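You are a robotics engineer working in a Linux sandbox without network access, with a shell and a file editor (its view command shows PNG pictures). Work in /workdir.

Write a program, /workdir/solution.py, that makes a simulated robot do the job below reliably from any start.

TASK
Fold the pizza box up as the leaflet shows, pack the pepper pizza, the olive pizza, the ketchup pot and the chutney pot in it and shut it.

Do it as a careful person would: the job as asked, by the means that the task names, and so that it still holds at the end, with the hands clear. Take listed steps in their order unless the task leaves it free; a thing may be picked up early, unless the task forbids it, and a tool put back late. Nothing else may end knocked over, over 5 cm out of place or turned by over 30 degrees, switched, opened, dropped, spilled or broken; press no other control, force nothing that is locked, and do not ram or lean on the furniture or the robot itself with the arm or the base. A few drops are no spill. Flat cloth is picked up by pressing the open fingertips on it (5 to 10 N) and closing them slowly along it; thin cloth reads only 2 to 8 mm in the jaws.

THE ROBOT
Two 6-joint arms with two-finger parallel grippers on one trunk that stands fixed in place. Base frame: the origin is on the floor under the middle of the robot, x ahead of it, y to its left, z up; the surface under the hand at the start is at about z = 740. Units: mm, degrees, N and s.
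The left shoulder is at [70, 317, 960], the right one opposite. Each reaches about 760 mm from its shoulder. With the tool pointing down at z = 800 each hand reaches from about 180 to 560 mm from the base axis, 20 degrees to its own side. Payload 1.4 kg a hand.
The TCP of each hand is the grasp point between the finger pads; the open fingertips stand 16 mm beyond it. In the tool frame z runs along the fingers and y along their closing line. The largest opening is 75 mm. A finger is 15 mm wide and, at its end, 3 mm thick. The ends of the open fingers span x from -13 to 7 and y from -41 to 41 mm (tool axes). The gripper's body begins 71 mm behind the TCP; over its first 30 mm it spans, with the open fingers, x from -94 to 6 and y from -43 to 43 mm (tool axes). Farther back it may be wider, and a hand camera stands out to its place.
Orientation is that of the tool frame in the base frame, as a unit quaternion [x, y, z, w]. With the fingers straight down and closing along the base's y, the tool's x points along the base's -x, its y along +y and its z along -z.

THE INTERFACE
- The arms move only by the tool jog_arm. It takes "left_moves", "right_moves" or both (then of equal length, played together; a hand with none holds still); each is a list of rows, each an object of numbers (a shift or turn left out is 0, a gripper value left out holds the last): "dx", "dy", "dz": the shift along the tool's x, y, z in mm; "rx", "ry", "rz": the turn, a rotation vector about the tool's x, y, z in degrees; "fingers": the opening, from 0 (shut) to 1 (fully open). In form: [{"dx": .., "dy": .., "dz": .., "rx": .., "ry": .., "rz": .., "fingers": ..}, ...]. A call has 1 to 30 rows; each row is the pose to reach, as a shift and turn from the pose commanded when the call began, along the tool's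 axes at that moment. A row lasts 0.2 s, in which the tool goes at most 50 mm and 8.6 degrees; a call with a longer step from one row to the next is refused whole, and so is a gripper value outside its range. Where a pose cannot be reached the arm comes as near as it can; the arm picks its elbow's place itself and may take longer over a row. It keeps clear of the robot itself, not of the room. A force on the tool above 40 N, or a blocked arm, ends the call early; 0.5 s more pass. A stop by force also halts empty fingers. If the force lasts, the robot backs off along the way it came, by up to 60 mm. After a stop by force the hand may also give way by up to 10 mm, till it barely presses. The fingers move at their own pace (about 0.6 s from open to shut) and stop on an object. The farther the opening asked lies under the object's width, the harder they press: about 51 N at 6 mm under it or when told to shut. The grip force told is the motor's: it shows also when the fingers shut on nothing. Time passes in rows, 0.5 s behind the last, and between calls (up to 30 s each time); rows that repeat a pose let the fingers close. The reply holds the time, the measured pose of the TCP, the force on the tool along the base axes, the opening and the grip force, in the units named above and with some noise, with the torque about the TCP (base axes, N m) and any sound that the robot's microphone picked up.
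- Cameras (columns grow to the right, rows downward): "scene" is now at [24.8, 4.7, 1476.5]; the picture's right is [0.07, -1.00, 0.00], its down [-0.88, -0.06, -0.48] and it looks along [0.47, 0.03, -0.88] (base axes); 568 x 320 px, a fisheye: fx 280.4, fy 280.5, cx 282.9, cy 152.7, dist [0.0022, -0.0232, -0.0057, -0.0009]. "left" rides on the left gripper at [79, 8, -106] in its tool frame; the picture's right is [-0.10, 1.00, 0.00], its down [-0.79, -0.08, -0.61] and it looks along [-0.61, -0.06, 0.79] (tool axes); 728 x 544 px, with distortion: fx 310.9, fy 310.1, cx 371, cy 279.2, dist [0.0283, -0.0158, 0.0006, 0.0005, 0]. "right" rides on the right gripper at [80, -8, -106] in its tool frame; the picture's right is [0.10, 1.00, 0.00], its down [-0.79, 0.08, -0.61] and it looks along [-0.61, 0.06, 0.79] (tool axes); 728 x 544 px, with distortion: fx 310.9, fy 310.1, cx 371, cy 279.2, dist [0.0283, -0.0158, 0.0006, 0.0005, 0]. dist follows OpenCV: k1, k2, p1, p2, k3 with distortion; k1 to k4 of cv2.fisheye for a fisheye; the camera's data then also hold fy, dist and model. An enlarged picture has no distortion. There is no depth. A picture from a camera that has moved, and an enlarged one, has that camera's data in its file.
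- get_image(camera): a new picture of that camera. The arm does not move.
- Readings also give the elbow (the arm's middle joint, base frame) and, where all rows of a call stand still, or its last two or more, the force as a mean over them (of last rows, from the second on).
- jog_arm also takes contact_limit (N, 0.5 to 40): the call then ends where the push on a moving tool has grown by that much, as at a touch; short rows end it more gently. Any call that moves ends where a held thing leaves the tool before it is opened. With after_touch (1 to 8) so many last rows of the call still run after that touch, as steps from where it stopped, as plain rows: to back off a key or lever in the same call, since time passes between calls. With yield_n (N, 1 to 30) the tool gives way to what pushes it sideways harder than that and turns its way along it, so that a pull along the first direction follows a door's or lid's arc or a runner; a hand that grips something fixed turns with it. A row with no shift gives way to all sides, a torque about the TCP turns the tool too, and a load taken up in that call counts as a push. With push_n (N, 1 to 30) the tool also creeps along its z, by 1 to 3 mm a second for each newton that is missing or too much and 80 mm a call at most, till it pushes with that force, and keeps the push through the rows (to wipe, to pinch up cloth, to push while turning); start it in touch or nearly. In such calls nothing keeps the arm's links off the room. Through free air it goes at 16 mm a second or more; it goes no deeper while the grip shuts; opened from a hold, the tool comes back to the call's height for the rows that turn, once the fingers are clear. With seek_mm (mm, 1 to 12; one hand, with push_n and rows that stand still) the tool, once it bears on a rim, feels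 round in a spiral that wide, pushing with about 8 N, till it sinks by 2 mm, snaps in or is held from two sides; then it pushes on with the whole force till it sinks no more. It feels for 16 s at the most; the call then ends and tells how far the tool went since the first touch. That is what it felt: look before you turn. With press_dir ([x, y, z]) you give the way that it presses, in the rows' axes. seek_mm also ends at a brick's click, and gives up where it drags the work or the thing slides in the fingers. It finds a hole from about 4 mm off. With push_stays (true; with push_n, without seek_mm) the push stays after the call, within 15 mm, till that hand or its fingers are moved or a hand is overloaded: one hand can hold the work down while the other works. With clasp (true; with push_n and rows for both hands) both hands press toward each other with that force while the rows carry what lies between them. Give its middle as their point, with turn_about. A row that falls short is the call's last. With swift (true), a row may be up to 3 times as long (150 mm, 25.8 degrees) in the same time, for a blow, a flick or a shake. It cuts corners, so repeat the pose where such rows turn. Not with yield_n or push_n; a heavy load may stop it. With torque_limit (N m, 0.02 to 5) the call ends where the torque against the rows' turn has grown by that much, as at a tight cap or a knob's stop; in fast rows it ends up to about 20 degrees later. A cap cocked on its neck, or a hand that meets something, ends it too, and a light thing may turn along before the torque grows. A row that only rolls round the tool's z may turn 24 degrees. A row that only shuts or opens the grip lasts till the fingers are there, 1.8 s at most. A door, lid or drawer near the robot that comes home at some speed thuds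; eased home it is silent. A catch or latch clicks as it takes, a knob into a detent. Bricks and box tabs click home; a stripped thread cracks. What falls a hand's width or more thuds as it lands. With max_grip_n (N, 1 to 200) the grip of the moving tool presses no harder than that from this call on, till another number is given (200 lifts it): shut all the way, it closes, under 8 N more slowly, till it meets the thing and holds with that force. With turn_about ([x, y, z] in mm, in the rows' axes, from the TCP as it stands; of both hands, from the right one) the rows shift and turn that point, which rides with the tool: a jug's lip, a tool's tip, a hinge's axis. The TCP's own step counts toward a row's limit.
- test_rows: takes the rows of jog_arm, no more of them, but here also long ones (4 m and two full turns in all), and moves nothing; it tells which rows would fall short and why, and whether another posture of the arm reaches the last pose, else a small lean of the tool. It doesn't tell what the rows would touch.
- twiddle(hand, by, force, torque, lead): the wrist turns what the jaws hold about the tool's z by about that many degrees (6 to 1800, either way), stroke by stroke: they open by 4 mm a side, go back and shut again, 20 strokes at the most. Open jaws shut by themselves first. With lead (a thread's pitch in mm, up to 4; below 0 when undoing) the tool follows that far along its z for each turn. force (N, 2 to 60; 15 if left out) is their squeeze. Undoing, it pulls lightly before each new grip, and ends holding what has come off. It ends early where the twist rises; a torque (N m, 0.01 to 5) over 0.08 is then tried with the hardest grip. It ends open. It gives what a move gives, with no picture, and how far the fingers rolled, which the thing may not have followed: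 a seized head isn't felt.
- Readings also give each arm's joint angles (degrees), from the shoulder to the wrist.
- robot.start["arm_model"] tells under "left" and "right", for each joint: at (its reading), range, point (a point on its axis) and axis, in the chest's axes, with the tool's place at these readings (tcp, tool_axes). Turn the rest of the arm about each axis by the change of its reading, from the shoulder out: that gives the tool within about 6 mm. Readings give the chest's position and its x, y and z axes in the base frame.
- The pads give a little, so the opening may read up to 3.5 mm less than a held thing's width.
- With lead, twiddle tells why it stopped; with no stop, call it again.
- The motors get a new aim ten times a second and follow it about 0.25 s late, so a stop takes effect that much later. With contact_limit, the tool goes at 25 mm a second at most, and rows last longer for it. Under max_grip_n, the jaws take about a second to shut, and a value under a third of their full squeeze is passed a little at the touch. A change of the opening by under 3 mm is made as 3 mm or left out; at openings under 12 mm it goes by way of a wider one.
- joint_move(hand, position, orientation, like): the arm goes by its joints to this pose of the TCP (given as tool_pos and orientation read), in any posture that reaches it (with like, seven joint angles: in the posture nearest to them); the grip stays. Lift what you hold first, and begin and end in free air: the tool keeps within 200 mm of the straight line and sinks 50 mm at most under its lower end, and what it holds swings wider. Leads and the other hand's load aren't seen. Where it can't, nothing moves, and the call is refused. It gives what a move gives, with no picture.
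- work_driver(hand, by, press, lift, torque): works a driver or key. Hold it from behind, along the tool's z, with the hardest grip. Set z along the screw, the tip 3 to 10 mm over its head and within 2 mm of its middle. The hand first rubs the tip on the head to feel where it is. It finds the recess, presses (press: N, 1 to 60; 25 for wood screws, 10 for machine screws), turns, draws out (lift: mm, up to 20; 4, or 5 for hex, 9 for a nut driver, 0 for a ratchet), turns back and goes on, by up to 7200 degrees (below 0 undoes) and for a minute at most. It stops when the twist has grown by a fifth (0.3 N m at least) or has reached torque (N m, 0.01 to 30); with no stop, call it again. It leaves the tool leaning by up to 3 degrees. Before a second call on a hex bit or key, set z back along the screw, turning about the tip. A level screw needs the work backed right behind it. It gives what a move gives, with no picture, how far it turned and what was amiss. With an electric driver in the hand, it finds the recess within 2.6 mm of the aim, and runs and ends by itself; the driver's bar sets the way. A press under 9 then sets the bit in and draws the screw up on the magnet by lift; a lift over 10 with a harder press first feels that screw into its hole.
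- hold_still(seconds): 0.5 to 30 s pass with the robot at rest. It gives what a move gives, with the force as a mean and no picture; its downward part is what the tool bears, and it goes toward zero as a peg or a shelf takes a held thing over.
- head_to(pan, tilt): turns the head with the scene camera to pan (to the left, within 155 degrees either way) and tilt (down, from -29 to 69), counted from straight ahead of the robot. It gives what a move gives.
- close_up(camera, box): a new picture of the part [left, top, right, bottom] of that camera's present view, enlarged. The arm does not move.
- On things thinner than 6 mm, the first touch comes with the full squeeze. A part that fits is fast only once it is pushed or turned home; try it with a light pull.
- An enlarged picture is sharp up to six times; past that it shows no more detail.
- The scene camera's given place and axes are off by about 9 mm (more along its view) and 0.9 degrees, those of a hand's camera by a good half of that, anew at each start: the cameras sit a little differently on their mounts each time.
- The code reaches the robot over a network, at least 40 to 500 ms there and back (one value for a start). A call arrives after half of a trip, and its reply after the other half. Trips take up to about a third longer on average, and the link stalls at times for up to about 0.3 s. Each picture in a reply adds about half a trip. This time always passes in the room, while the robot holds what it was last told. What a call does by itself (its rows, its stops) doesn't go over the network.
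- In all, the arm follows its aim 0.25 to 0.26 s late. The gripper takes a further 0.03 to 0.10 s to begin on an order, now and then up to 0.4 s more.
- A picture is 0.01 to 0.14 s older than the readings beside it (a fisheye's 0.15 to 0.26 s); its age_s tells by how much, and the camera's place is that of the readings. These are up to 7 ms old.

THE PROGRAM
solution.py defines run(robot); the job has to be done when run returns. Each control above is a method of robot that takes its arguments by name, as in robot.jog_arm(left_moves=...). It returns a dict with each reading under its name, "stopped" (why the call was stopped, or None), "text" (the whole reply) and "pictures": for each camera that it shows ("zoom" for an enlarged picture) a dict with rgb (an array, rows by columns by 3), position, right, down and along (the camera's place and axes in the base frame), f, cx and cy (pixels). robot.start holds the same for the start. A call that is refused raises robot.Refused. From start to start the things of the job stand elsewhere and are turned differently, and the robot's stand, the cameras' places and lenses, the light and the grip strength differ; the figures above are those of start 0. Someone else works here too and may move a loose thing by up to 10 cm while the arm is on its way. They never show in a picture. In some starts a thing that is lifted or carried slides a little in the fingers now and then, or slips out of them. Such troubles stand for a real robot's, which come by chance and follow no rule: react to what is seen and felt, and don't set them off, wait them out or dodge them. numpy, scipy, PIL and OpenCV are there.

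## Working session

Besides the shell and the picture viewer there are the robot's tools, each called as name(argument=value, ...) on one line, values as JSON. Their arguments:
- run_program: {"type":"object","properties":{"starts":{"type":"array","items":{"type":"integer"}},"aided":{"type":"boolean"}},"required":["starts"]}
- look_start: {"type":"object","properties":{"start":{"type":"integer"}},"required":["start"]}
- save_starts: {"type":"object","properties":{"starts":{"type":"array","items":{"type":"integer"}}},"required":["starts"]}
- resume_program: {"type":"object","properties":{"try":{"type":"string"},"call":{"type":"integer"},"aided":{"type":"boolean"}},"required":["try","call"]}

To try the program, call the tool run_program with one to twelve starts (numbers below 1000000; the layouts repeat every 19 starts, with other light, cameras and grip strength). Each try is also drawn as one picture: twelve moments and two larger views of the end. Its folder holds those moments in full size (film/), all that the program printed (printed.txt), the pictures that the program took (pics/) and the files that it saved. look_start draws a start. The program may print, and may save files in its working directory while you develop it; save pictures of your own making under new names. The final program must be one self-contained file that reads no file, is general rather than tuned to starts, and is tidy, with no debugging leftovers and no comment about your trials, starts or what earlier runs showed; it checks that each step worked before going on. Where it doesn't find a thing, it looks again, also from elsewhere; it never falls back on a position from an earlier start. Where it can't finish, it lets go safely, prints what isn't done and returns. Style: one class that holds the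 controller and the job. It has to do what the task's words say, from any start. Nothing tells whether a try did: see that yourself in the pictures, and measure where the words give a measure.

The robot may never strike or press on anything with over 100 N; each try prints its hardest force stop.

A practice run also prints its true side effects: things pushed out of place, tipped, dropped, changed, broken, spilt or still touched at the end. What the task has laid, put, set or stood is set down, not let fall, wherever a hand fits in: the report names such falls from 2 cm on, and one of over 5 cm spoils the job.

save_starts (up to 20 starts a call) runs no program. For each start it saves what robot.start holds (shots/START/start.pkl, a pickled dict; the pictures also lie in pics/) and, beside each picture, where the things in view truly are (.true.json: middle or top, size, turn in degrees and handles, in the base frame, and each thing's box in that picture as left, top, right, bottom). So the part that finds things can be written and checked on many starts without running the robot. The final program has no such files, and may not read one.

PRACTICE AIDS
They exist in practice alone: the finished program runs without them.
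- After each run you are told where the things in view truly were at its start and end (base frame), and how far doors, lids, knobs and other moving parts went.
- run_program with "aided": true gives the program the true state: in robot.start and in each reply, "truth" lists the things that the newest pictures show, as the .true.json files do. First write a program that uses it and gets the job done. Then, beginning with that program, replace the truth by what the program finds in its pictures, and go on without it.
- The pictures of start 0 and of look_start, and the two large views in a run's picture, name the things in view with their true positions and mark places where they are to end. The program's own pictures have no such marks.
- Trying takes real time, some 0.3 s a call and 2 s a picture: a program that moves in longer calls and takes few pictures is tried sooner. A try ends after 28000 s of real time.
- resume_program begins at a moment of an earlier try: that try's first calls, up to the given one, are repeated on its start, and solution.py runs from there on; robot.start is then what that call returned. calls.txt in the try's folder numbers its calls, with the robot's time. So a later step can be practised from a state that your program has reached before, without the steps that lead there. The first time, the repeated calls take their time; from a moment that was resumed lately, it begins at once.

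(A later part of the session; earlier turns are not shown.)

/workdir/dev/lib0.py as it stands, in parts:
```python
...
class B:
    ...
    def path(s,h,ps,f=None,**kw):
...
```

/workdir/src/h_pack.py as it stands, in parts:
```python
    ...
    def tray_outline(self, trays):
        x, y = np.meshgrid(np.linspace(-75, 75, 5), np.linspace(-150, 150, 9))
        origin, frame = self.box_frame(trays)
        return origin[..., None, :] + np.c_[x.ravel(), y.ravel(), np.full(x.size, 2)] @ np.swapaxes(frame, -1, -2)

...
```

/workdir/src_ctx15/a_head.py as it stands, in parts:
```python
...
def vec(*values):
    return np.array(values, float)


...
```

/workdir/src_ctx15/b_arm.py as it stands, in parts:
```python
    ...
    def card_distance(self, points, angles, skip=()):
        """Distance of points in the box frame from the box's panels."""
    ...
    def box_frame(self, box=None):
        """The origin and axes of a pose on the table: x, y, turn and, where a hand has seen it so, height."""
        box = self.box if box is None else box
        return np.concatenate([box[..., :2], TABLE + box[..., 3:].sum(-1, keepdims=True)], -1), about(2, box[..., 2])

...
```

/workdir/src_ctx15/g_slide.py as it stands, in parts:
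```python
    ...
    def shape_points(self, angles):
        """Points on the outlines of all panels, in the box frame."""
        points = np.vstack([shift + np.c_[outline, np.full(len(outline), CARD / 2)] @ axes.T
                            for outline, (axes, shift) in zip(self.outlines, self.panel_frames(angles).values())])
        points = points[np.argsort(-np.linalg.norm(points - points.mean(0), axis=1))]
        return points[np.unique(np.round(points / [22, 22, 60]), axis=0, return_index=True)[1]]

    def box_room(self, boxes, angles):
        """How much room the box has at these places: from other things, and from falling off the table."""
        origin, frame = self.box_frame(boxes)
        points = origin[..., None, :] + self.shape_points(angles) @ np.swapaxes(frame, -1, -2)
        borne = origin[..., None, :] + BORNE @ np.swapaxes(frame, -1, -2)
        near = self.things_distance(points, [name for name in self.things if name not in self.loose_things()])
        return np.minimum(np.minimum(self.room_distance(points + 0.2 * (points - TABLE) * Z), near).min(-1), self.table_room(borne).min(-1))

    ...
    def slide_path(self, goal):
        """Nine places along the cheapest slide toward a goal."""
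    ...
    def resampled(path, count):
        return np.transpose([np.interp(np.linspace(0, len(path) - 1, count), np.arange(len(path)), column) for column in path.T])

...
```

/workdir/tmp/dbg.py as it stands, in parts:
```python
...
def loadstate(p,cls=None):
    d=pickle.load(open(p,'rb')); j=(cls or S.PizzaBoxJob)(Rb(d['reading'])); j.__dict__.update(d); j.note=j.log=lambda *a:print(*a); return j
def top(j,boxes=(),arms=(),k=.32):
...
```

```bash
cd /workdir && cat src/h_pack.py; cat tmp/dbg.py | head -50
```

```text
    # ---------------------------------------------------------------- packing

    @staticmethod
    def relative(pose, frame):
        """A pose on the table (x, y, turn), seen from another."""
        return np.r_[(pose[:2] - frame[:2]) @ about(2, frame[2])[:2, :2], pose[2] - frame[2]]

    @staticmethod
    def absolute(pose, frame):
        return np.r_[frame[:2] + about(2, frame[2])[:2, :2] @ pose[:2], frame[2] + pose[2]]

    def loose_things(self):
        """The things that aren't in the box."""
        return [name for name, pose in self.things.items() if name == 'tray' or abs(self.relative(pose, self.box)[:2]).max() > 90]

    def grasp_options(self, name, step=30):
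        """Ways to hold a pizza or a pot, in its own frame."""
        middle, depth, opening, step = (18, 7, 70, 180) if name.endswith('pizza') else (29, 12, 66, step)
        options = []
        for roll, lean in itertools.product(range(0, 360, step), LEANS):
            axes = about(2, roll) @ self.tool_axes(Y, 0, lean)
            place = middle * Z + axes @ vec(2, 0, depth)
            options.append(self.option(axes, [place + 70 * Z, place], opening, cost=(lean / 35) ** 2, spot=place, lean=lean))
        return options

    def rim_options(self):
        """Ways to hold the tray by its rim, in its own frame."""
        spots = [(sign * 73, y, -sign * X) for sign in (1, -1) for y in (-115, -37, 61)]
        spots += [(x, sign * 148, -sign * Y) for sign in (1, -1) for x in (-45, 0, 45)]
        things = {name: self.relative(pose, self.things['tray']) for name, pose in self.things.items()}
        balls, options = self.hand_balls(26), []
        for (x, y, inward), back, lean, flip in itertools.product(spots, (0, 18), (-32, -16, 0, 16, 32), (1, -1)):
            place, axes = vec(x, y, 6 + abs(lean) / 12), self.tool_axes(inward, back, lean, flip)
            middles = place + (balls[:, :3] - TIP * Z) @ axes.T + TABLE * Z
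            room = (self.things_distance(middles, ['tray'], things) - balls[:, 3]).min()
            if room > 0:
                cost = (lean / 60) ** 2 + back / 40 + self.tightness(room, 0, 10) / 3
                options.append(self.option(axes, [place + 55 * Z, place], 26, cost=cost, spot=place))
        return options

    def tray_outline(self, trays):
        x, y = np.meshgrid(np.linspace(-75, 75, 5), np.linspace(-150, 150, 9))
        origin, frame = self.box_frame(trays)
        return origin[..., None, :] + np.c_[x.ravel(), y.ravel(), np.full(x.size, 2)] @ np.swapaxes(frame, -1, -2)

    def tray_moves(self):
        """Places that the tray can be drawn to: their fares, and for the best holds their costs and the arm's balls on the way."""
        tray = self.things['tray']
        moves = np.array(list(itertools.product(np.arange(-300, 31, 30.0), np.arange(-270, 271, 30.0), (-50, -25, 0, 25, 50))))
        moves = moves[np.argsort(np.linalg.norm(moves, axis=1))]
        for share in (1, 0.6, 0.3):
            outline = self.tray_outline(tray + share * moves)
            room = np.minimum(self.room_distance(outline + 30 * Z), self.table_room(outline) + 55).min(-1)
            moves = moves[room >= min(room[0] - 2 + 10 * share, 12)]
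        costs, balls = [], []
        for hand in HANDS:
            cost, q = self.rate(hand, self.rim_options(), tray + moves, ())
            cost = np.where(abs(q[:, :, 1, 5] - q[0, :, 1, 5]) < 90, np.maximum(cost, cost[0]), np.inf)
            best = np.argsort(cost)[:, :5]
            costs.append(np.take_along_axis(cost, best, 1))
            balls.append(self.arm_balls(hand, np.linspace(q[0, best, 1], q[np.arange(len(q))[:, None], best, 1], 3, axis=2), 26))
        costs = np.concatenate(costs, 1) + 2.5 + np.linalg.norm(moves * [1, 1, 2.4], axis=1)[:, None] / 120
        costs[0] = 0
        keep = costs.min(1) < np.inf
        return tray + moves[keep], costs[keep], np.concatenate([middles for middles, _ in balls], 1)[keep], balls[0][1]

    def plan_packing(self, names):
        """Where the box and the tray have to stand for a hand to reach both. The first of the things counts most."""
        trays, rim_costs, rim_balls, radii = self.tray_moves()
        boxes, fares = self.placements()
        totals = rim_costs.min(1)[:, None] + fares
        for name in names:
            options, pose = self.grasp_options(name, 60), self.relative(self.things[name], trays[0])
            picks = [self.absolute(pose, tray if (abs(pose[:2]) < [75, 150]).all() else trays[0]) for tray in trays]
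            puts = [self.absolute(vec(*PLACES[name], 0), box) for box in boxes]
            cost = np.inf if name == names[0] else 4
            snug = self.snugness(options, self.absolute(vec(*PLACES[name], 0), self.box)[None], [name], -10)
            for hand in HANDS:
                pick, put = (self.rate(hand, options, np.array(poses), ())[0] for poses in (picks, puts))
                put += snug
                pick, put = (part.reshape(len(part), -1, len(LEANS)).min(1) for part in (pick, put))
                cost = np.minimum(cost, (pick[:, None] + put).min(-1))
            totals = totals + cost
        best = (totals[0].min(), boxes[totals[0].argmin()], trays[0])
        for m in np.argsort(totals[1:].min(1)) + 1:
            chosen = np.nonzero(totals[m] < best[0])[0]
            if len(chosen) == 0:
                break
            origin, frame = self.box_frame(boxes[chosen])
            tray_room, hand_room = (box_distance((points.reshape(-1, 3) - origin[:, None]) @ frame, *OPEN_BOX).reshape(-1, *points.shape[:-1])
                                    for points in (self.tray_outline(np.linspace(trays[0], trays[m], 4)[1:]), rim_balls[m]))
            total = totals[m, chosen] + self.tightness(tray_room.min((1, 2)), 8, 28)
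            total += (rim_costs[m] - rim_costs[m].min() + self.tightness((hand_room - radii).min((2, 3)), 3, 15)).min(1)
            best = min(best, (total.min(), boxes[chosen[total.argmin()]], trays[m]), key=lambda plan: plan[0])
        return best

    def draw_tray(self, goal):
        """Slides the tray by its rim."""
        start, options, plans = self.things['tray'], self.rim_options(), []
        for hand in HANDS:
            cost, q = self.rate(hand, options, np.linspace(start, goal, 3), ())
            cost = cost + self.snugness(options, np.linspace(start, goal, 3), self.things)
            cost = np.where(np.ptp(q[:, :, 1, 5], axis=0) < 90, cost.max(0), np.inf)
            plans.append((cost.min(), dict(options[cost.argmin()], hand=hand)))
        cost, way = min(plans, key=lambda plan: plan[0])
        if not np.isfinite(cost):
            raise Trouble('no hand can move the tray')
        self.note('tray', cost, way)
        hand, place = way['hand'], way['spot']

        def hold(tray, opening, height=0.0):
            return self.stroke(dict(way, frame=tray), place + height * Z, opening=opening)

        self.park(OTHER[hand])
        self.travel(hand, hold(start, 26, 55), rest=2)
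        start = self.sight(hand, 'tray')
        self.settle(hand, hold(start, 26, 18))
        self.move({hand: [hold(start, 26, -1)]}, 5, rest=2)
        lift = max(self.fingertip(hand)[2] - TABLE - place[2], 0)
        self.move({hand: [hold(start, 0, lift)]}, rest=6, max_grip_n=40)
        self.st(f'rim {lift:.1f}', hand)
        held = self.reading[hand + '_grip_width'] > 0.8
        if held:
            self.home = start if self.home is None else self.home
            self.move({hand: [hold(tray, 0, lift + 2.5) for tray in np.linspace(start, goal, 16)]}, 8, rest=2)
            self.st('drawn', hand)
            for name, pose in self.things.items():
                if (abs(self.relative(pose, start)[:2]) < [75, 150]).all():
                    self.things[name] = self.absolute(self.relative(pose, start), goal)
            self.things['tray'] = goal
        end = goal if held else start
        self.move({hand: [hold(end, 18, lift + 1)] * 3 + [hold(end, 18, 55)]}, 15)

    def sight(self, hand, name):
        """The pose of the tray, a pizza or a pot as the hand over it sees it."""
        view, known = self.picture(hand), self.things[name]
        others = {other: self.things[other] for other in PLACES if other != name}
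        pose, score = self.find_tray(view, known, 50) if name == 'tray' else self.find_thing(view, name, known, 60, others)
        if score < (0.1 if name == 'tray' else LIKENESS) or abs(pose - known)[:2].max() > 25:
            raise Trouble(f'the {name} is not where it was')
        return np.r_[pose[:2], known[2] + (not name.endswith('pot')) * ((pose[2] - known[2] + 90) % 180 - 90)]

    def snugness(self, options, poses, skip, wider=0):
        """The cost of how near the hand comes to the card and to other things, for each option at each of these poses."""
        balls = self.hand_balls(options[0]['opening'] + wider)
        middles = np.array([o['tcp'][:, None] + balls[:, :3] @ o['axes'].transpose(0, 2, 1) for o in options])
        middles = np.array([origin + middles @ frame.T for origin, frame in zip(*self.box_frame(poses))])
        distance = np.minimum(self.things_distance(middles, skip), self.card_distance(self.in_box(middles), self.angles, ['base']))
        return self.tightness((distance - balls[:, 3]).min((-1, -2)), -1, 8) / 2

    def plan_carry(self, name):
        """The grasp for a thing, and its pose in the box."""
        options = self.grasp_options(name)
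        turns = (0, 180) if name.endswith('pizza') else range(0, 360, 30)
        poses = np.array([self.things[name]] + [self.absolute(vec(*PLACES[name], angle), self.box) for angle in turns])
        plans = []
        for hand in HANDS:
            cost, q = self.rate(hand, options, poses, ())
            cost[0] += self.snugness(options, poses[:1], [name, 'tray'])[0]
            cost[1:] += self.snugness(options, poses[1:], [name], -10)
            total = cost[0] + cost[1:] + abs(q[1:, :, 0, 5] - q[0, :, 0, 5]) / 300
            slot, best = np.unravel_index(total.argmin(), total.shape)
            plans.append((total[slot, best], dict(options[best], hand=hand), poses[1 + slot]))
        return min(plans, key=lambda plan: plan[0])

    def carry(self, name, way, goal):
        """Puts a thing into the box. Tells whether the hand kept it all the way."""
        hand, place, start = way['hand'], way['spot'], self.things[name]
        width = SIZES[name.split()[-1]][1]

        def hold(pose, opening, height=0.0):
            return self.stroke(dict(way, frame=pose), place + height * Z, opening=opening)

        def holding():
            return width - 15 < self.reading[hand + '_grip_width'] < width + 8

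        self.park(OTHER[hand])
        self.travel(hand, hold(start, way['opening'], 70), rest=2)
        start = self.sight(hand, name)
        self.settle(hand, hold(start, way['opening'], 30))
        self.settle(hand, hold(start, way['opening']), 8)
        self.move({hand: [hold(start, 0)]}, rest=12, max_grip_n=3 if name.endswith('pizza') else 6)
        self.st('grasp', hand)
        if not holding():
            self.move({hand: [hold(start, way['opening'])] * 3 + [hold(start, way['opening'], 70)]})
            return False
        ends = hold(start, 0, 68), hold(goal, 0, 68)
        between = np.linspace(*ends, 12)
        position, axes, _ = self.chain(hand, between[:, :6])
        level = axes[0] @ np.eye(3)
        rows = []
        for tcp, tool in zip(np.linspace(position[0], position[-1], 12), axes):
            swing = np.degrees(np.arctan2(np.cross(level[:, 1], tool[:, 1])[2], level[:, 1] @ tool[:, 1]))
            rows.append(np.r_[self.solve(hand, tcp, about(2, swing) @ level), 0])
        kept = self.move({hand: rows}, 16, holding=True) and holding()
        if kept:
            self.peek(hand)
            self.settle(hand, hold(goal, 0, 40))
            kept = self.move({hand: [hold(goal, 0, -1)]}, 5, rest=2, holding=True) and holding()
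        self.st('set', hand)
        here = np.r_[self.aimed_joints(hand), width + 10]
        self.move({hand: [here] * 4})
        self.anchor(hand)
        position, axes = self.pose(hand)
        self.move({hand: [np.r_[self.solve(hand, position + height * Z, axes), width + 10] for height in (15, 40, 70)]}, 15)
        if kept:
            self.things[name] = goal
        return kept
import sys,pickle,numpy as np,cv2,os,io
sys.path.insert(0,'/workdir'); import solution as S
from util import sheet
from solution import *
class Rb:
    Refused=Exception
    def __init__(s,r): s.start=r
def loadstate(p,cls=None):
    d=pickle.load(open(p,'rb')); j=(cls or S.PizzaBoxJob)(Rb(d['reading'])); j.__dict__.update(d); j.note=j.log=lambda *a:print(*a); return j
def top(j,boxes=(),arms=(),k=.32):
    im=np.full((int(1150*k),int(1700*k),3),255,np.uint8)
    def px(P): P=np.asarray(P); return np.int32(np.stack([(850-P[...,1])*k,(1000-P[...,0])*k],-1))
    def line(P,c): cv2.polylines(im,[px(P)],True,c,1,cv2.LINE_AA)
    def rect(pose,h): o,a=j.box_frame(np.array(pose,float)); return o+np.c_[np.array(h)*[[1,1],[-1,1],[-1,-1],[1,-1]],[0]*4]@a.T
    line(rect(*j.table),(0,100,200)); line(rect((23,0,0),(144,395)),(0,0,0))
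    for n,p in j.things.items(): line(rect(p,np.array(SIZES[n.split()[-1]][:2])/2),(0,150,0))
    for n,(o,yaw,lo,hi,lean) in j.obstacles.items(): line(o+np.array([[lo[0],lo[1],0],[hi[0],lo[1],0],[hi[0],hi[1],0],[lo[0],hi[1],0]])@about(2,yaw).T,(255,0,255))
    for b,c in zip([j.box,*boxes],[(255,0,0),(0,0,255),(0,150,150)]*9):
        o,a=j.box_frame(np.array(b,float))
        for n,(ax,sh) in j.panel_frames(j.angles).items(): ol=np.array(PANELS[n][3]); line(o+(sh+np.c_[ol,[0]*len(ol)]@ax.T)@a.T,c)
    for h,q,w in arms:
        for m,r in zip(*j.arm_balls(h,q,w)): cv2.circle(im,tuple(px(m).tolist()),int(r*k),(90,90,90),1)
    return im
```

```bash
cd /workdir && cat > tmp/q1.py <<'E'
import sys; sys.path.insert(0,'/workdir/tmp')
from dbg import *
a=loadstate('runs/082_start55/state_225_turn_in_the_left_front_ear.pkl'); b=loadstate('runs/082_start55/state_289_turn_in_the_right_front_ear.pkl')
for j in (a,b):
    print(j.box,{n:(np.round(t['centre'][:2]),t.get('yaw')) for n,t in j.T.items() if 'pizza box' not in n},j.things)
cv2.imwrite('tmp/t.png',np.vstack([top(a,[b.box],k=.45),top(b,k=.45)]))
E
python tmp/q1.py | cut -c1-1500; ls runs/082_start55/rec_02[2-9]*; cat runs/082_start55/printed.txt | head; sed -n 1,98p src/c1_pictures.py | head -5; cat src/c3_calibrate.py
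```

```text
[ 375.19 -179.71  208.2 ] {'pepper pizza': (array([511., 205.]), 0.0), 'olive pizza': (array([514., 119.]), 4.0), 'ketchup pot': (array([479.,  10.]), 2.0), 'chutney pot': (array([555.,  13.]), 2.0), 'blue t-shirt': (array([513., 449.]), None), 'box leaflet': (array([ 742., -228.]), -84.0), 'serving tray': (array([515., 101.]), 2.0)} {'tray': array([515. , 100. ,   1.8]), 'pepper pizza': array([512.2, 204.3,  -0.9]), 'olive pizza': array([515. , 118.2,   2.7]), 'ketchup pot': array([480. ,  10.4,   0. ]), 'chutney pot': array([555.6,  12.5,   0. ])}
[ 402.52 -253.16  176.18] {'pepper pizza': (array([525., 199.]), 12.0), 'olive pizza': (array([546., 115.]), 16.0), 'ketchup pot': (array([535.,   1.]), 14.0), 'chutney pot': (array([609.,  20.]), 14.0), 'blue t-shirt': (array([513., 449.]), None), 'box leaflet': (array([ 742., -228.]), -84.0), 'serving tray': (array([515., 101.]), 2.0)} {'tray': array([515. , 100. ,   1.8]), 'pepper pizza': array([512.2, 204.3,  -0.9]), 'olive pizza': array([515. , 118.2,   2.7]), 'ketchup pot': array([480. ,  10.4,   0. ]), 'chutney pot': array([555.6,  12.5,   0. ])}
runs/082_start55/rec_0225_024.pkl
runs/082_start55/rec_0228_025.pkl
runs/082_start55/rec_0245_026.pkl
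runs/082_start55/rec_0248_027.pkl
runs/082_start55/rec_0259_028.pkl
runs/082_start55/rec_0262_029.pkl
runs/082_start55/rec_0270_030.pkl
runs/082_start55/rec_0289_031.pkl
runs/082_start55/rec_0292_032.pkl
The box is folded, packed and shut.

    # ---------------------------------------------------------------- pictures

    def picture(self, camera, around=None):
        """A picture with the camera's calibrated place. The scene camera's can be enlarged around some points."""

    # ---------------------------------------------------------------- calibration on the flat blank

    def fit_flat(self, view, spread):
        """Fits a camera's shift and turn to the outline of the flat blank. Gives them, their weights and the
        number of outline points that agree."""
        _, places, outward = self.rim
        origin, frame = self.box_frame()
        points, normals = origin + (places + CARD / 2 * Z) @ frame.T, outward @ frame.T
        rgb = view['rgb'].astype(np.float32)
        blue = cv2.GaussianBlur(rgb[..., 2], (0, 0), 0.7)
        dark = cv2.morphologyEx((rgb.max(2) < 0.45 * np.percentile(blue, 85)).astype(np.uint8), cv2.MORPH_OPEN, np.ones((9, 9)))
        hidden = cv2.dilate(dark, np.ones((9, 9)))
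        size = vec(*blue.shape[::-1])

        def outline(slack, every=1):
            pixels, depth = self.project(view, points[::every], slack)
            along = unit(self.project(view, points[::every] + np.cross(Z, normals[::every]), slack)[0] - pixels + 1e-9)
            across = np.stack([-along[..., 1], along[..., 0]], -1)
            return pixels, along, across, (depth > 30) & ((pixels > 5) & (pixels < size - 5)).all(-1)

        def refine(slack):
            for reach in (20, 14, 9, 6, 4, 3):
                pixels, along, across, seen = outline(slack)
                steps = np.arange(-reach - 1, reach + 1.1, 0.5)
                line = pixels[:, None] + across[:, None] * steps[:, None]
                profile = np.mean([self.sample(blue, line + shift * along[:, None]) for shift in (-2, 0, 2)], 0)
                drop = (profile[:, :-4] - profile[:, 4:]) * (self.sample(hidden, line[:, 2:-2], 0, 1) == 0)
                steps = steps[2:-2]
                best = np.argmax(np.minimum(drop, 60) * np.exp(-(steps / reach) ** 2 / 2) + 0.05 * drop, 1)
                peak = drop[np.arange(len(best)), best]
                seen &= peak > 15
                weight = np.maximum(drop - peak[:, None] / 2, 0) * (abs(steps - steps[best][:, None]) < 2.1)
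                target = (pixels * across).sum(1) + weight @ steps / (weight.sum(1) + 1e-9)
                for _ in range(5):
                    trials = slack + np.vstack([np.zeros(6), 0.01 * np.eye(6)])
                    errors = (self.project(view, points[seen], trials)[0] * across[seen]).sum(-1) - target[seen]
                    slopes = (errors[1:] - errors[0]) / 0.01
                    trust = 1 / (1 + (errors[0] / max(reach / 5, 0.7)) ** 2) ** 2
                    prior = np.diag(1.5 * reach / spread ** 2)
                    weights = slopes * trust @ slopes.T
                    slack = slack - np.linalg.solve(weights + prior, slopes * trust @ errors[0] + prior @ slack)
            return slack, weights, int((abs(errors[0]) < 1).sum())

        guesses = self.random.normal(size=(2500, 6)) * spread * self.random.uniform(0.3, 1.2, (2500, 1))
        pixels, _, across, seen = outline(guesses, 4)
        soft = cv2.GaussianBlur(blue, (0, 0), 4)
        drop = self.sample(soft, pixels - 7 * across) - self.sample(soft, pixels + 7 * across)
        score = (np.clip(drop, -15, 45) * seen * (self.sample(hidden, pixels, 0, 1) == 0)).sum(1)
        return max((refine(guess) for guess in guesses[np.argsort(-score)[:4]]), key=lambda fit: fit[2])

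    def fingertip_pixels(self, views):
        """Where the tips of the open fingers show: they stay dark in all pictures of that hand."""
        grey = np.max([view['rgb'].mean(2) for view in views], 0).astype(np.float32)
        tcp, tool, _ = self.chain(views[-1]['camera'], views[-1]['q'] + self.offsets[views[-1]['camera']])
        found = []
        for pixel in self.project(views[-1], tcp + vec([7, -39, TIP], [7, 39, TIP]) @ tool.T)[0]:
            left, top = pixel.astype(int) - 36
            window = cv2.resize(grey[top:top + 86, left:left + 72], None, fx=4, fy=4, interpolation=cv2.INTER_CUBIC)
            dark = window < (np.percentile(window[-60:], 15) + np.percentile(window, 70)) / 2
            labels = cv2.connectedComponents(cv2.morphologyEx(dark.astype(np.uint8), cv2.MORPH_OPEN, np.ones((9, 9))))[1]
            rows, columns = np.nonzero(labels == 1 + np.bincount(labels[-8:].ravel(), minlength=2)[1:].argmax())
            if len(rows) == 0 or rows.min() == 0:
                return None
            found.append([left + (columns[rows < rows.min() + 10].mean() + 0.5) / 4 - 0.5, top + rows.min() / 4 - 0.5])
        return np.array(found)

    def misfits(self, fits, tips, offsets, mount, box):
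        """Weighted misfits of a camera's calibration with its pictures of the blank."""
        scene = fits[0][0]['camera'] == 'scene'
        errors = [offsets / [1.5, 1.5, 2, 3, 3, 3], mount / ([7, 7, 10, 0.7, 0.7, 0.7] if scene else [5, 5, 6, 0.5, 0.5, 0.5])]
        origin, frame = self.box_frame(box)
        for view, position, axes, whiten in fits:
            p, r = self.camera_pose(view, offsets, mount)
            errors.append(whiten @ np.r_[p - origin - frame @ position, turn_vector(r @ (frame @ axes).T)])
        if tips is not None:
            camera = dict(view, position=view['given'][0] + mount[:3], axes=turn(mount[3:]) @ view['given'][1])
            errors.append((self.project(camera, vec([7, -39, TIP], [7, 39, TIP]))[0] - tips).ravel() / 0.7)
        return np.concatenate(errors)

    def adjust(self, fits, tips):
        """Sets the blank's pose, the joint offsets and the cameras' mounts so that they agree with the pictures."""
        def errors(values):
            return np.concatenate([self.misfits(fits[camera], tips.get(camera), part[:6], part[6:], values[:3])
                                   for camera, part in zip(fits, values[3:].reshape(-1, 12))])

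        start = np.concatenate([self.box] + [np.r_[self.offsets[camera], self.mounts[camera]] for camera in fits])
        values = least_squares(errors, start, loss='soft_l1', f_scale=2, ftol=1e-4).x
        self.box = values[:3]
        for camera, part in zip(fits, values[3:].reshape(-1, 12)):
            self.offsets[camera], self.mounts[camera] = part[:6], part[6:]

    def measure_camera(self, view, spread):
        """A camera's pose in the box frame, by the flat blank, or None."""
        slack, weights, agreeing = self.fit_flat(view, spread)
        if agreeing < 90:
            return None
        scatter = 4 * np.linalg.inv(weights + 1e-4 * np.eye(6)) + np.diag(vec(1.2, 1.2, 1.2, 0.25, 0.25, 0.25) ** 2)
        axes = self.box_frame()[1].T @ turn(slack[3:]) @ view['axes']
        return view, self.in_box(view['position'] + slack[:3]), axes, np.linalg.inv(np.linalg.cholesky(scatter))

    def lookouts(self, hand, count):
        """Unlike postures from which the hand's camera sees much of the blank."""
        n = 1500
        places = self.in_room(self.random.uniform([-170, -260, 90], [170, 200, 150], (n, 3)))
        tilts = self.random.uniform(-38, 38, (n, 3)) * [1, 1, 0]
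        axes = turn(tilts) @ about(2, self.random.uniform(-180, 180, n)) @ np.diag([-1.0, 1, -1])
        q = self.solve(hand, places, axes)
        keep = (self.joint_margin(hand, q) > 10) & (self.clearance(hand, q, OPEN) > 45)
        q, places, axes = q[keep], places[keep], axes[keep]
        outline = self.in_room(self.rim[1][::6])
        outline = outline[outline[:, 0] > PLATFORM[1, 0]]
        local = ((outline - places[:, None]) @ axes - [80, 0, -106]) @ about(1, -37.7)
        seen = ((abs(local[..., 1]) < 1.1 * local[..., 2]) & (local[..., 0] < 0.85 * local[..., 2])
                & (local[..., 0] > -0.15 * local[..., 2]) & (local[..., 2] < 420)).sum(1)
        q = q[np.argsort(-seen)[:max(len(q) // 3, count)]]
        chosen = [q[0]]
        while len(chosen) < min(count, len(q)):
            distances = np.linalg.norm((q[:, None] - np.array(chosen)) * [1.5, 1.5, 1.5, 1, 1, 0.6], axis=-1)
            chosen.append(q[distances.min(1).argmax()])
        return sorted(chosen, key=lambda posture: posture[5])

    def calibrate(self):
        """Finds the blank, and from pictures of it the errors of all cameras and of both arms' joints."""
        fits, tips = {'scene': [self.find_blank()]}, {}
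        self.adjust(fits, tips)
        self.survey()
        for hand in ('right', 'left'):
            views = []
            for q in self.lookouts(hand, 6):
                self.travel(hand, np.r_[q, OPEN], rest=2)
                views.append(self.picture(hand))
                fit = self.measure_camera(views[-1], vec(14, 14, 12, 2.6, 2.6, 2.6) * (1, 0.7, 0.5)[min(len(fits.get(hand, ())), 2)])
                if fit:
                    fits.setdefault(hand, []).append(fit)
                    tips[hand] = self.fingertip_pixels(views) if len(views) > 2 else None
                    self.adjust(fits, tips)
            self.park(hand)
            if len(fits.get(hand, ())) < 3:
                raise Trouble(f'the {hand} camera does not make out the blank')
            self.learn_palette(*[self.placed(fit[0]) for fit in fits[hand]])
        self.survey()
        return fits, tips
```

View /workdir/tmp/t.png

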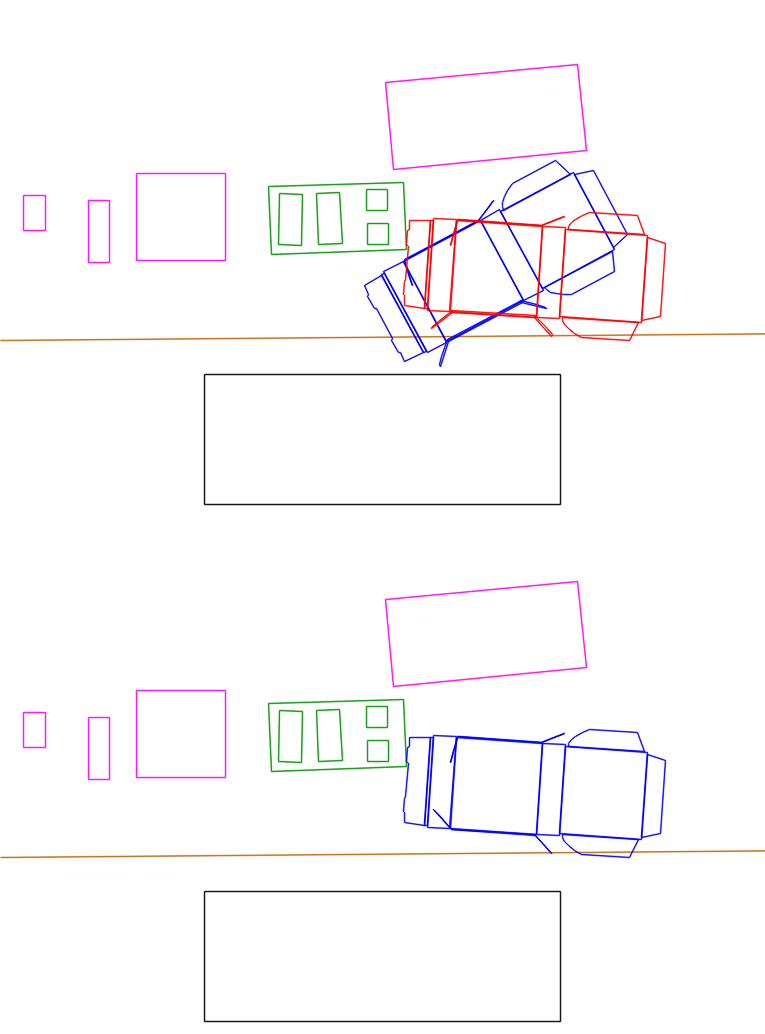

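```bash
cd /workdir && grep -n "def card_distance" -A16 src/*.py | cut -d- -f3- ; grep -n "def things_distance" -A16 src/*.py| cut -d- -f3-; grep -n "def room_distance" -A12 src/*.py| cut -d- -f3-; cat > tmp/q1.py <<'E'
import sys,time; sys.path.insert(0,'/workdir/tmp')
from dbg import *
a=loadstate('runs/082_start55/state_225_turn_in_the_left_front_ear.pkl')
t=time.time(); P=a.slide_path(vec(395.2,-259.7,178.2)); print(time.time()-t,len(a.shape_points(a.angles)))
P=a.resampled(P,16)
C=a.tray_outline(a.things['tray'])[[0,4,40,44]]
for b in P:
    o,f=a.box_frame(b); print(b,a.box_room(b,a.angles).round(1),a.card_distance((C-o)@f,a.angles,[]).min().round(1))
cv2.imwrite('tmp/t.png',top(a,P[3::4],k=.6)[200:520,350:950])
E
python tmp/q1.py | cut -c1-1500
```

```text
src/b_arm.py:211:    def card_distance(self, points, angles, skip=()):
        """Distance of points in the box frame from the box's panels."""
        distance = np.full(points.shape[:-1], 1e3)
        for name, (axes, shift) in self.panel_frames(angles).items():
            if name not in skip:
                outline = np.array(PANELS[name][3])
                low, high = np.r_[outline.min(0), 0], np.r_[outline.max(0), CARD]
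                distance = np.minimum(distance, box_distance((points - shift) @ axes, low, high))
        return distance

    @staticmethod
    def gap(first, second):
        """The least room between the balls of the two arms."""
        a, ra, b, rb = (np.float32(part) for part in (first[0], first[1] + ARM_MARGINS, second[0], second[1] + ARM_MARGINS))
        squares = (a * a).sum(-1)[..., :, None] + (b * b).sum(-1)[..., None, :] - 2 * a @ np.swapaxes(b, -1, -2)
        return (np.sqrt(np.maximum(squares, 0)) - ra[:, None] - rb).min((-1, -2))

src/b_arm.py:198:    def things_distance(self, points, skip=(), things=None):
        """Distance from the tray, the pizzas and the pots."""
        distance = np.full(points.shape[:-1], 1e3)
        for name, pose in (self.things if things is None else things).items():
            if name not in skip:
                size = vec(*SIZES[name.split()[-1]])
                origin, frame = self.box_frame(pose)
                local = (points - origin) @ frame
                if name.endswith('pot'):
                    local[..., 0], local[..., 1] = np.hypot(local[..., 0], local[..., 1]), 0
                distance = np.minimum(distance, box_distance(local, size * [-0.5, -0.5, 0], size * [0.5, 0.5, 1] + FLOOR * Z * (name != 'tray')))
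        return distance

    def card_distance(self, points, angles, skip=()):
        """Distance of points in the box frame from the box's panels."""
        distance = np.full(points.shape[:-1], 1e3)
        for name, (axes, shift) in self.panel_frames(angles).items():
src/b_arm.py:186:    def room_distance(self, points):
        """Distance from the platform, the leaflet and whatever else stands on the table."""
        distance = box_distance(points, *PLATFORM)
        for origin, yaw, low, high, lean in self.obstacles.values():
            local = (points - origin) @ about(2, yaw)
            d = box_distance(local, low, high)
            if lean:
                c, s = cos_sin(lean)
                d = np.maximum(d, local[..., 2] * s - (local[..., 1] - low[1]) * c)
            distance = np.minimum(distance, d)
        return distance

    def things_distance(self, points, skip=(), things=None):
2.6599061489105225 117
[ 375.19 -179.71  208.2 ] 15.9 18.4
[ 375.19 -187.71  207.82] 18.1 21.6
[ 375.19 -195.71  207.39] 20.6 24.7
[ 375.19 -203.71  206.58] 24.7 27.6
[ 375.2  -211.69  205.63] 25.9 29.3
[ 375.24 -219.61  204.29] 27.4 29.8
[ 375.31 -227.46  202.71] 29.4 29.3
[ 375.44 -235.21  200.74] 27.2 27.2
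[ 375.94 -242.21  198.42] 25.8 25.8
[ 376.81 -248.46  195.75] 23.1 20.9
[ 378.42 -253.26  192.96] 14.2 12.0
[ 380.46 -257.17  190.1 ] 5.6 1.5
[ 383.38 -259.34  187.16] -1.5 -1.0
[ 386.58 -260.92  184.19] 2.4 1.2
[ 390.81 -260.46  181.2 ] 4.5 4.4
[ 395.19 -259.71  178.2 ] 6.7 6.3
```

View /workdir/tmp/t.png

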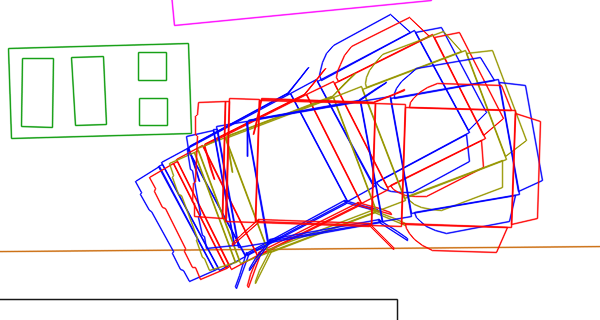

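```bash
cd /workdir && cat src/c2_survey.py | sed -n 1,100p; tmp/g 082_start48 1 3000 '\] (under|40|60|75|low|crease|pushed|wall [0-9]|off|arc|down)' | head -20;  tmp/g 082_start42 1 3000 '\] (under|40|60|75|low|crease|pushed|wall [0-9]|off|arc|down)' | head -20
```

```text
    # ---------------------------------------------------------------- finding things

    @staticmethod
    def edge_pattern(outlines, band):
        """Plus along the inside of some outlines, minus along the outside."""
        half = (abs(np.vstack(outlines)).max(0) + 3 * band).astype(int)
        shape = np.zeros(2 * half[::-1] + 1, np.float32)
        for outline in outlines:
            cv2.fillPoly(shape, [np.int32(np.round(outline + half))], 1)
        return shape - cv2.GaussianBlur(shape, (0, 0), band)

    @staticmethod
    def thing_pattern(name):
        """A pizza's rim of sauce round its cheese, or a pot's coloured ring round its white label."""
        if name.endswith('pot'):
            radius = np.hypot(*np.meshgrid(np.arange(-26, 27), np.arange(-26, 27)))
            ring, label = (radius > 19) & (radius < 23), (radius > 11) & (radius < 17.5)
            return np.float32(np.dstack([ring / ring.sum(), label / label.sum()]))
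        x, y = np.meshgrid(abs(np.arange(-66, 67)), abs(np.arange(-36, 37)))
        out = box_distance(np.dstack([x, y]), -vec(45, 14), vec(45, 14)) - 8
        bands = [(out > low) & (out < high) for low, high in ((-2.5, 1.5), (-9, -4), (3.5, 7), (-99, -6))]
        sauce, cheese, beyond, top = (band / band.sum() for band in bands)
        return np.float32(np.dstack([sauce - 0.75 * cheese - 0.25 * beyond, top]))

    def find_thing(self, view, name, middle, reach, others):
        """The likeliest pose of a pizza or a pot near a place but clear of some other things, and the likeness."""
        pale, red, bright = self.colours(view)
        red *= self.things_distance(self.on_table(view, self.pixels(view), 16), things=others) > 0
        pale, pattern = np.clip(pale, 0, 1), self.thing_pattern(name)
        if name.endswith('pot'):
            ring = np.clip((red - 0.35) / 0.4 if 'ketchup' in name else (-red - 0.14) / 0.2, -1, 1)
            image = np.dstack([ring, (2 * pale - 1) * (abs(red) < 0.3)])
            return self.match(view, image, pattern, 33, middle, reach, 2.1, [0])
        toppings = red < -0.08 if 'pepper' in name else (bright < cv2.blur(bright, (25, 25)) - 0.3) & (red < 0.25) & (pale > 0.4)
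        top = 1.5 * np.minimum(cv2.blur(np.float32(toppings), (15, 15)) / 0.12, 1) - 2 * cv2.erode(pale, np.ones((7, 7)))
        return self.match(view, np.dstack([4 * np.clip(red, 0, 1), top]), pattern, 19, middle, reach, 2.1, np.arange(0, 180, 6.0))

    def card_image(self, view):
        """Plus a half where a view shows what is white or grey, minus a half on wood, and nothing where it is hidden."""
        pale = self.colours(view)[0]
        return (np.clip(pale, 0, 1) - 0.5) * (pale < 1.8) * ~self.hidden(view)

    def find_blank(self):
        """Finds the flat blank, and by it the tilt of the head's camera."""
        view = self.overview = self.picture('scene')
        if 'scene' not in self.palette:
            tints = self.from_above(view, self.tints(view), self.grid((600, 0), 380, 6)).reshape(-1, 3)
            tints = np.array_split(tints[np.argsort(tints[:, 0])], 10)
            self.palette['scene'] = np.median(tints[8], 0), np.median(tints[2], 0)
        self.find_table(view)
        pattern = self.edge_pattern([np.array(panel[3]) - [0, 85] for panel in PANELS.values()], 14)
        pose, _ = self.match(view, self.card_image(view), pattern, CARD, (350, -100), 550, 9, np.arange(0, 360, 5.0))
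        self.box = self.absolute(vec(0, -85, 0), pose)
        self.learn_palette(view)
        fit = self.measure_camera(self.picture('scene', self.in_room(self.rim[1] * 1.06)), vec(9, 9, 14, 1, 1, 1))
        if fit is None:
            raise Trouble('the flat blank is not to be seen')
        return fit

    def find_table(self, view):
        points = self.grid((500, 0), 1200, 6)
        pale, _, bright = self.colours(view)
        wooden = self.from_above(view, (abs(pale + 0.15) < 0.6) & (bright > -0.85), points) > 0.5
        wooden = cv2.morphologyEx(np.uint8(wooden), cv2.MORPH_OPEN, np.ones((3, 3)))
        points, bins = points[wooden > 0] + self.random.uniform(-3, 3, (wooden.sum(), 3)), np.arange(-2000, 2000, 6)

        def profile(yaw, axis):
            return np.histogram(points @ about(2, yaw)[:, axis], len(bins), (-2003, 1999))[0]

        yaw = max(np.arange(-180, 0, 0.5), key=lambda yaw: ((profile(yaw, 1)[3:] - profile(yaw, 1)[:-3]) ** 2.0).sum())
        low, high = np.transpose([bins[counts > 0.25 * counts.max()][[0, -1]] for counts in (profile(yaw, 0), profile(yaw, 1))])
        self.table = np.r_[about(2, yaw)[:2, :2] @ (low + high) / 2, yaw], (high - low) / 2

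    def find_tray(self, view, middle, reach):
        pale, _, bright = self.colours(view)
        grey = np.clip(pale, 0, 1) * np.clip((-0.2 - bright) / 0.2, 0, 1) * (pale < 2)
        image = (grey - 0.5) * ~self.hidden(view, list(self.things))
        pattern = self.edge_pattern([vec(75, 150) * [[1, 1], [-1, 1], [-1, -1], [1, -1]]], 8)
        return self.match(view, image, pattern, 10, middle, reach, min(9, 2 + reach / 30), np.arange(0, 180, 6.0))

    def survey(self):
        """Finds the table, the tray, the leaflet and the clutter round the flat blank."""
        view, self.things, self.obstacles = self.placed(self.overview), {}, {}
        self.find_table(view)
        self.things['tray'], score = self.find_tray(view, (550, 150), 550)
        self.scores = [score]
        image, points = self.card_image(view), self.on_table(view, self.pixels(view), 0)
        image *= (box_distance(self.in_box(points)[..., :2], vec(-153, -204), vec(153, 373)) > 0) & (self.table_room(points) > 20)
        foot = self.edge_pattern([vec([-210, 0], [210, 0], [210, 170], [-210, 170])], 10)
        foot[len(foot) // 2 + 45:] = 0
        foot[len(foot) // 2 + 20:-30, 45:-45] += 0.03
        pose, score = self.match(view, image, foot, 0, (550, -100), 550, 9, self.table[0][2] + np.arange(-35, 36, 5.0))
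        origin = self.box_frame(self.absolute(vec(0, 92, 0), pose))[0]
        self.obstacles['leaflet'] = origin, pose[2], vec(-225, -96.5, 0), vec(225, 96.5, 265), 36
        self.scores.append(score)
        points = self.grid((500, 0), 900, 6, 20)
        blue, (card, wood) = self.from_above(view, self.tints(view)[..., 0], points), self.palette['scene']
        gaudy = ((blue > card[0] + 0.45) | (blue < wood[0] - 0.35)) & (self.table_room(points) > 0) & (self.things_distance(points) > 20) & (points[..., 0] > 230)
        count, labels = cv2.connectedComponents(cv2.morphologyEx(np.uint8(gaudy), cv2.MORPH_OPEN, np.ones((7, 7))))
910 arc 3 r [-2.4 339 5.5] F [2 17.7 0.3] w 0.0 g 37.6 WT=85 box[448 -140 170]
911 arc 12 r [-5.6 333.9 37.9] F [-1.2 14.1 -2.2] w 0.0 g 37.3 L=8 box[449 -137 170]
912 arc 40 r [0.9 270 135.4] F [-5.6 6.4 -2.4] w 0.0 g 38.5 WT=83 L=33 F=60 box[447 -145 170]
913 arc 68 r [3.8 194.8 182 ] F [-6.2 5.6 -0.5] w 0.0 g 37.9 L=63 box[446 -145 170]
915 down r [-3.8 282.9 124.4] F [5.2 -5.6 0.8] w 0.0 g 38.0 L=40 box[447 -145 170]
916 off r [-2.4 326.3 53.8] F [0.5 -2.1 2.7] w 0.0 g 38.3 L=28 box[447 -145 170]
917 under r [0.7 300.4 19.9] F [1.1 -0.5 3.1] w 0.0 g 38.1 box[447 -145 170]
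919 40 r [0.7 265.1 92.6] F [-5.6 4.1 -3.3] w 0.0 g 38.3 L=39 box[447 -145 170]
920 60 r [2.5 214.5 129.9] F [-6.4 5.5 -1 ] w 0.0 g 38.1 L=55 box[447 -145 170]
921 75 r [7.4 172 110.6] F [-4.3 4.6 -1.5] w 0.0 g 38.1 BW=14 L=71 box[447 -145 170]
922 low r [3 155.8 30.4] F [1.1 8.1 4.9] w 0.0 g 37.2 L=90 RBE=80 box[448 -143 170]
927 crease r [1 155.4 2 ] F [0.6 21.2 8.1] w 0.0 g 38.0 BW=2 L=66 RBE=78 box[450 -139 170]
929 pushed r [1.3 153.6 3.4] F [-1.2 20.3 1.3] w 0.0 g 38.0 box[451 -138 170] tilt1
930 wall 16 r [1.4 152.1 15.9] F [-3.4 18.5 -5.7] w 0.0 g 37.9 BW=17 L=53 box[451 -138 170] tilt1
931 wall 35 r [-0.2 151.3 21.2] F [0.7 16.8 -10.8] w 0.0 g 38.0 BW=22 L=51 RBE=79 box[452 -139 170] tilt1
932 wall 54 r [-1 141.4 34 ] F [-2.4 17 3.7] w 0.0 g 37.7 BW=42 L=46 RBE=85 box[452 -139 170] tilt1
933 wall 90 r [2.5 110.9 51.4] F [2 23.3 12.5] w 0.0 g 38.0 BW=91 LBE=102 L=37 RBE=102 box[449 -147 170]
936 off r [0.7 196.1 47.1] F [2.4 -2.1 1 ] w 0.0 g 38.0 BW=50 LBE=86 L=44 RBE=86 box[448 -147 170]
838 arc 3 r [-28.9 336 9 ] F [-2.3 11.1 -4.2] w 0.0 g 0.0 L=2 F=72 box[350 -24 176]
839 arc 12 r [-31.3 330.1 46 ] F [-2.4 8.8 -1.4] w 0.0 g 0.1 L=8 F=65 box[350 -23 176]
840 arc 40 r [-31.9 282.2 131.9] F [-4.4 6.4 1.4] w 0.0 g 0.0 L=40 box[350 -22 176]
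841 arc 68 r [-24.5 200.8 181.2] F [-5.7 3.7 1.6] w 0.0 g 0.1 L=67 F=60 box[350 -22 176]
843 down r [-27.5 289.5 122.9] F [4 -3.2 0.8] w 0.0 g 0.2 L=42 box[350 -22 176]
844 off r [-27.6 331.9 51.7] F [0.6 -0.3 1.8] w 0.0 g 0.0 L=31 box[350 -22 176]
845 under r [-27.1 313 15 ] F [0.2 0.8 3.2] w 0.0 g 0.1 box[350 -22 176]
847 40 r [-31.2 278 90.6] F [-3.9 3.6 -2.9] w 0.0 g 0.2 L=40 box[350 -22 176]
848 60 r [-27.5 221.9 128.3] F [-3 2.6 -1.2] w 0.0 g 0.0 L=56 box[350 -22 176]
849 75 r [-25.2 178.3 111.5] F [2.8 2.5 3.4] w 0.0 g 0.1 L=69 box[350 -22 176]
850 low r [-25 162 26.4] F [0.6 4.7 4 ] w 0.0 g 0.1 box[350 -22 176]
853 crease r [-28.7 149.9 1.6] F [1.9 7.2 5.8] w 0.0 g 0.0 BW=5 L=62 box[350 -22 176]
855 pushed r [-30.9 145.9 3.7] F [-1.6 12.8 -0.2] w 0.0 g 0.0 WT=84 BW=8 L=65 box[352 -21 176] tilt1
856 wall 16 r [-32.7 143.8 18.6] F [-3 9.9 -4.5] w 0.0 g 0.0 BW=25 L=45 box[352 -23 176]
857 wall 35 r [-31.7 131.6 39.2] F [-1.8 3.2 -6.5] w 0.0 g 0.1 WT=82 BW=64 LBE=88 L=36 box[351 -34 176]
858 wall 54 r [-30.7 121.7 47.7] F [-1.5 3.7 -7.6] w 0.0 g 0.0 BW=85 RBE=89 box[350 -40 176] tilt1
859 wall 90 r [-34.8 106.8 45.2] F [1 16.1 2.2] w 0.0 g 0.1 BW=90 LBE=91 L=28 box[354 -32 177]
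862 off r [-33.3 197.9 39.2] F [-1 -0.5 -5.7] w 0.0 g 0.0 BW=46 LBE=87 L=36 RBE=87 box[352 -32 177]
894 down l [-3.7 6.2 72.8] F [-3.8 -1 1.2] w 75.0 g 2.4 L=86 F=114 box[353 -37 176]
```

```bash
cd /workdir && for d in runs/082_*; do grep -A12 '\] calibrated' $d/log.txt | grep -E '\] (fit|MISS)' | head -1 | cut -c1-100; done; sed -n 100,148p src/c2_survey.py; grep -n "def park" -A14 src/b_arm.py
```

```text
[38 86s] fit 3 scene 11.0 [-0.3 -0.8 -0.2 -0. ] {} {} 91
[39 78s] fit 3 scene 11.0 [-0.1  0.9  0.1 -0. ] {} {} 92
[39 75s] fit 3 scene 11.0 [-0.9  1.4  0.1  0. ] {} {} 91
[39 82s] fit 3 scene 11.0 [ 0.2  0.4 -0.   0. ] {} {} 90
[39 76s] fit 3 scene 11.0 [ 0.6 -0.3 -0.1 -0. ] {} {} 91
[38 87s] fit 3 scene 11.0 [ 0.9  0.9  0.2 -0. ] {} {} 91
[37 77s] fit 3 scene 11.0 [-0.9 -0.  -0.1 -0. ] {} {} 91
[38 76s] fit 3 scene 11.0 [-0.2  1.5  0.   0. ] {} {} 90
[38 74s] fit 3 scene 11.0 [-0.7 -0.1 -0.  -0. ] {} {} 90
[37 83s] fit 3 scene 11.0 [-0.2 -0.1  0.1  0. ] {} {} 91
[38 70s] fit 3 scene 11.0 [-1.1  0.1 -0.  -0. ] {} {} 91
        count, labels = cv2.connectedComponents(cv2.morphologyEx(np.uint8(gaudy), cv2.MORPH_OPEN, np.ones((7, 7))))
        for number in range(1, count):
            middle, size, yaw = cv2.minAreaRect(np.float32(points[labels == number][:, :2]))
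            self.obstacles[number] = vec(*middle, TABLE), yaw, -vec(*size, 0) / 2, vec(*size, 120) / 2, 0

    def learn_palette(self, *views):
        """Takes a camera's colours of card and wood from both sides of the flat blank's outline."""
        _, places, outward = self.rim
        points = places + vec(-14, 14)[:, None, None] * outward
        points = self.in_room(points[:, (self.card_distance(points[1], self.angles) > 11) & (self.table_room(self.in_room(points[1])) > 15)])
        colours = []
        for view in views:
            tints = self.tints(view)
            tints[self.hidden(view) | (tints[..., 2] < np.percentile(tints[..., 2], 90) - 0.9)] = np.nan
            pixels = self.project(view, points)[0]
            colours.append(np.dstack([self.sample(tints[..., i], pixels, 0, np.nan) for i in range(3)]))
        self.palette[view['camera']] = np.nanmedian(np.concatenate(colours, 1), 1)

    @staticmethod
    def pixels(view, every=1):
        rows, columns = view['rgb'].shape[:2]
        return np.dstack(np.meshgrid(np.arange(0, columns, every), np.arange(0, rows, every))) + (every - 1) / 2

    @staticmethod
    def rays(view, pixels):
        flat = (pixels - view['c']) / view['f']
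        if 'fisheye' in view:
            angles, radius = np.linspace(0, 1.4, 100), np.linalg.norm(flat, axis=-1, keepdims=True) + 1e-9
            flat = flat / radius * np.tan(np.interp(radius, angles * np.polyval(view['fisheye'], angles ** 2), angles))
        return unit(np.concatenate([flat, np.ones_like(flat[..., :1])], -1)) @ view['axes'].T

    def on_table(self, view, pixels, height):
        """Where the rays through some pixels are at this height over the table."""
        rays = self.rays(view, pixels)
        return view['position'] + rays * max(view['position'][2] - TABLE - height, 0) / np.maximum(-rays[..., 2:], 0.02)

    def hidden(self, view, skip=()):
        """The pixels that show an arm, the platform, the leaflet or one of the things."""
        pixels = self.pixels(view, 4)
        rays, hidden = self.rays(view, pixels), np.zeros(pixels.shape[:2], bool)
        for height in (4, 16, 28, 57, 85, 115, 145, 205, 260):
            points = self.on_table(view, pixels, height)
            hidden |= (self.room_distance(points) < 10) | (height < 40 and self.things_distance(points, skip) < 8)
        for hand in HANDS:
            if hand != view['camera']:
                for middle, radius in zip(*self.arm_balls(hand, self.joints(hand), self.opening[hand])):
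                    toward = middle - view['position']
                    hidden |= rays @ toward > np.sqrt(max(toward @ toward - (radius + 12) ** 2, 0))
        return cv2.resize(np.uint8(hidden), view['rgb'].shape[1::-1], interpolation=cv2.INTER_NEAREST) > 0
280:    def park(self, *hands):
281-        for hand in hands:
282-            if abs(self.aimed_joints(hand) - PARKED).max() > 8:
283-                self.travel(hand, np.r_[PARKED, OPEN])
284-
285-    # ---------------------------------------------------------------- the box's shape
286-
287-    def box_frame(self, box=None):
288-        """The origin and axes of a pose on the table: x, y, turn and, where a hand has seen it so, height."""
289-        box = self.box if box is None else box
290-        return np.concatenate([box[..., :2], TABLE + box[..., 3:].sum(-1, keepdims=True)], -1), about(2, box[..., 2])
291-
292-    def in_box(self, points):
293-        origin, axes = self.box_frame()
294-        return (points - origin) @ axes
```

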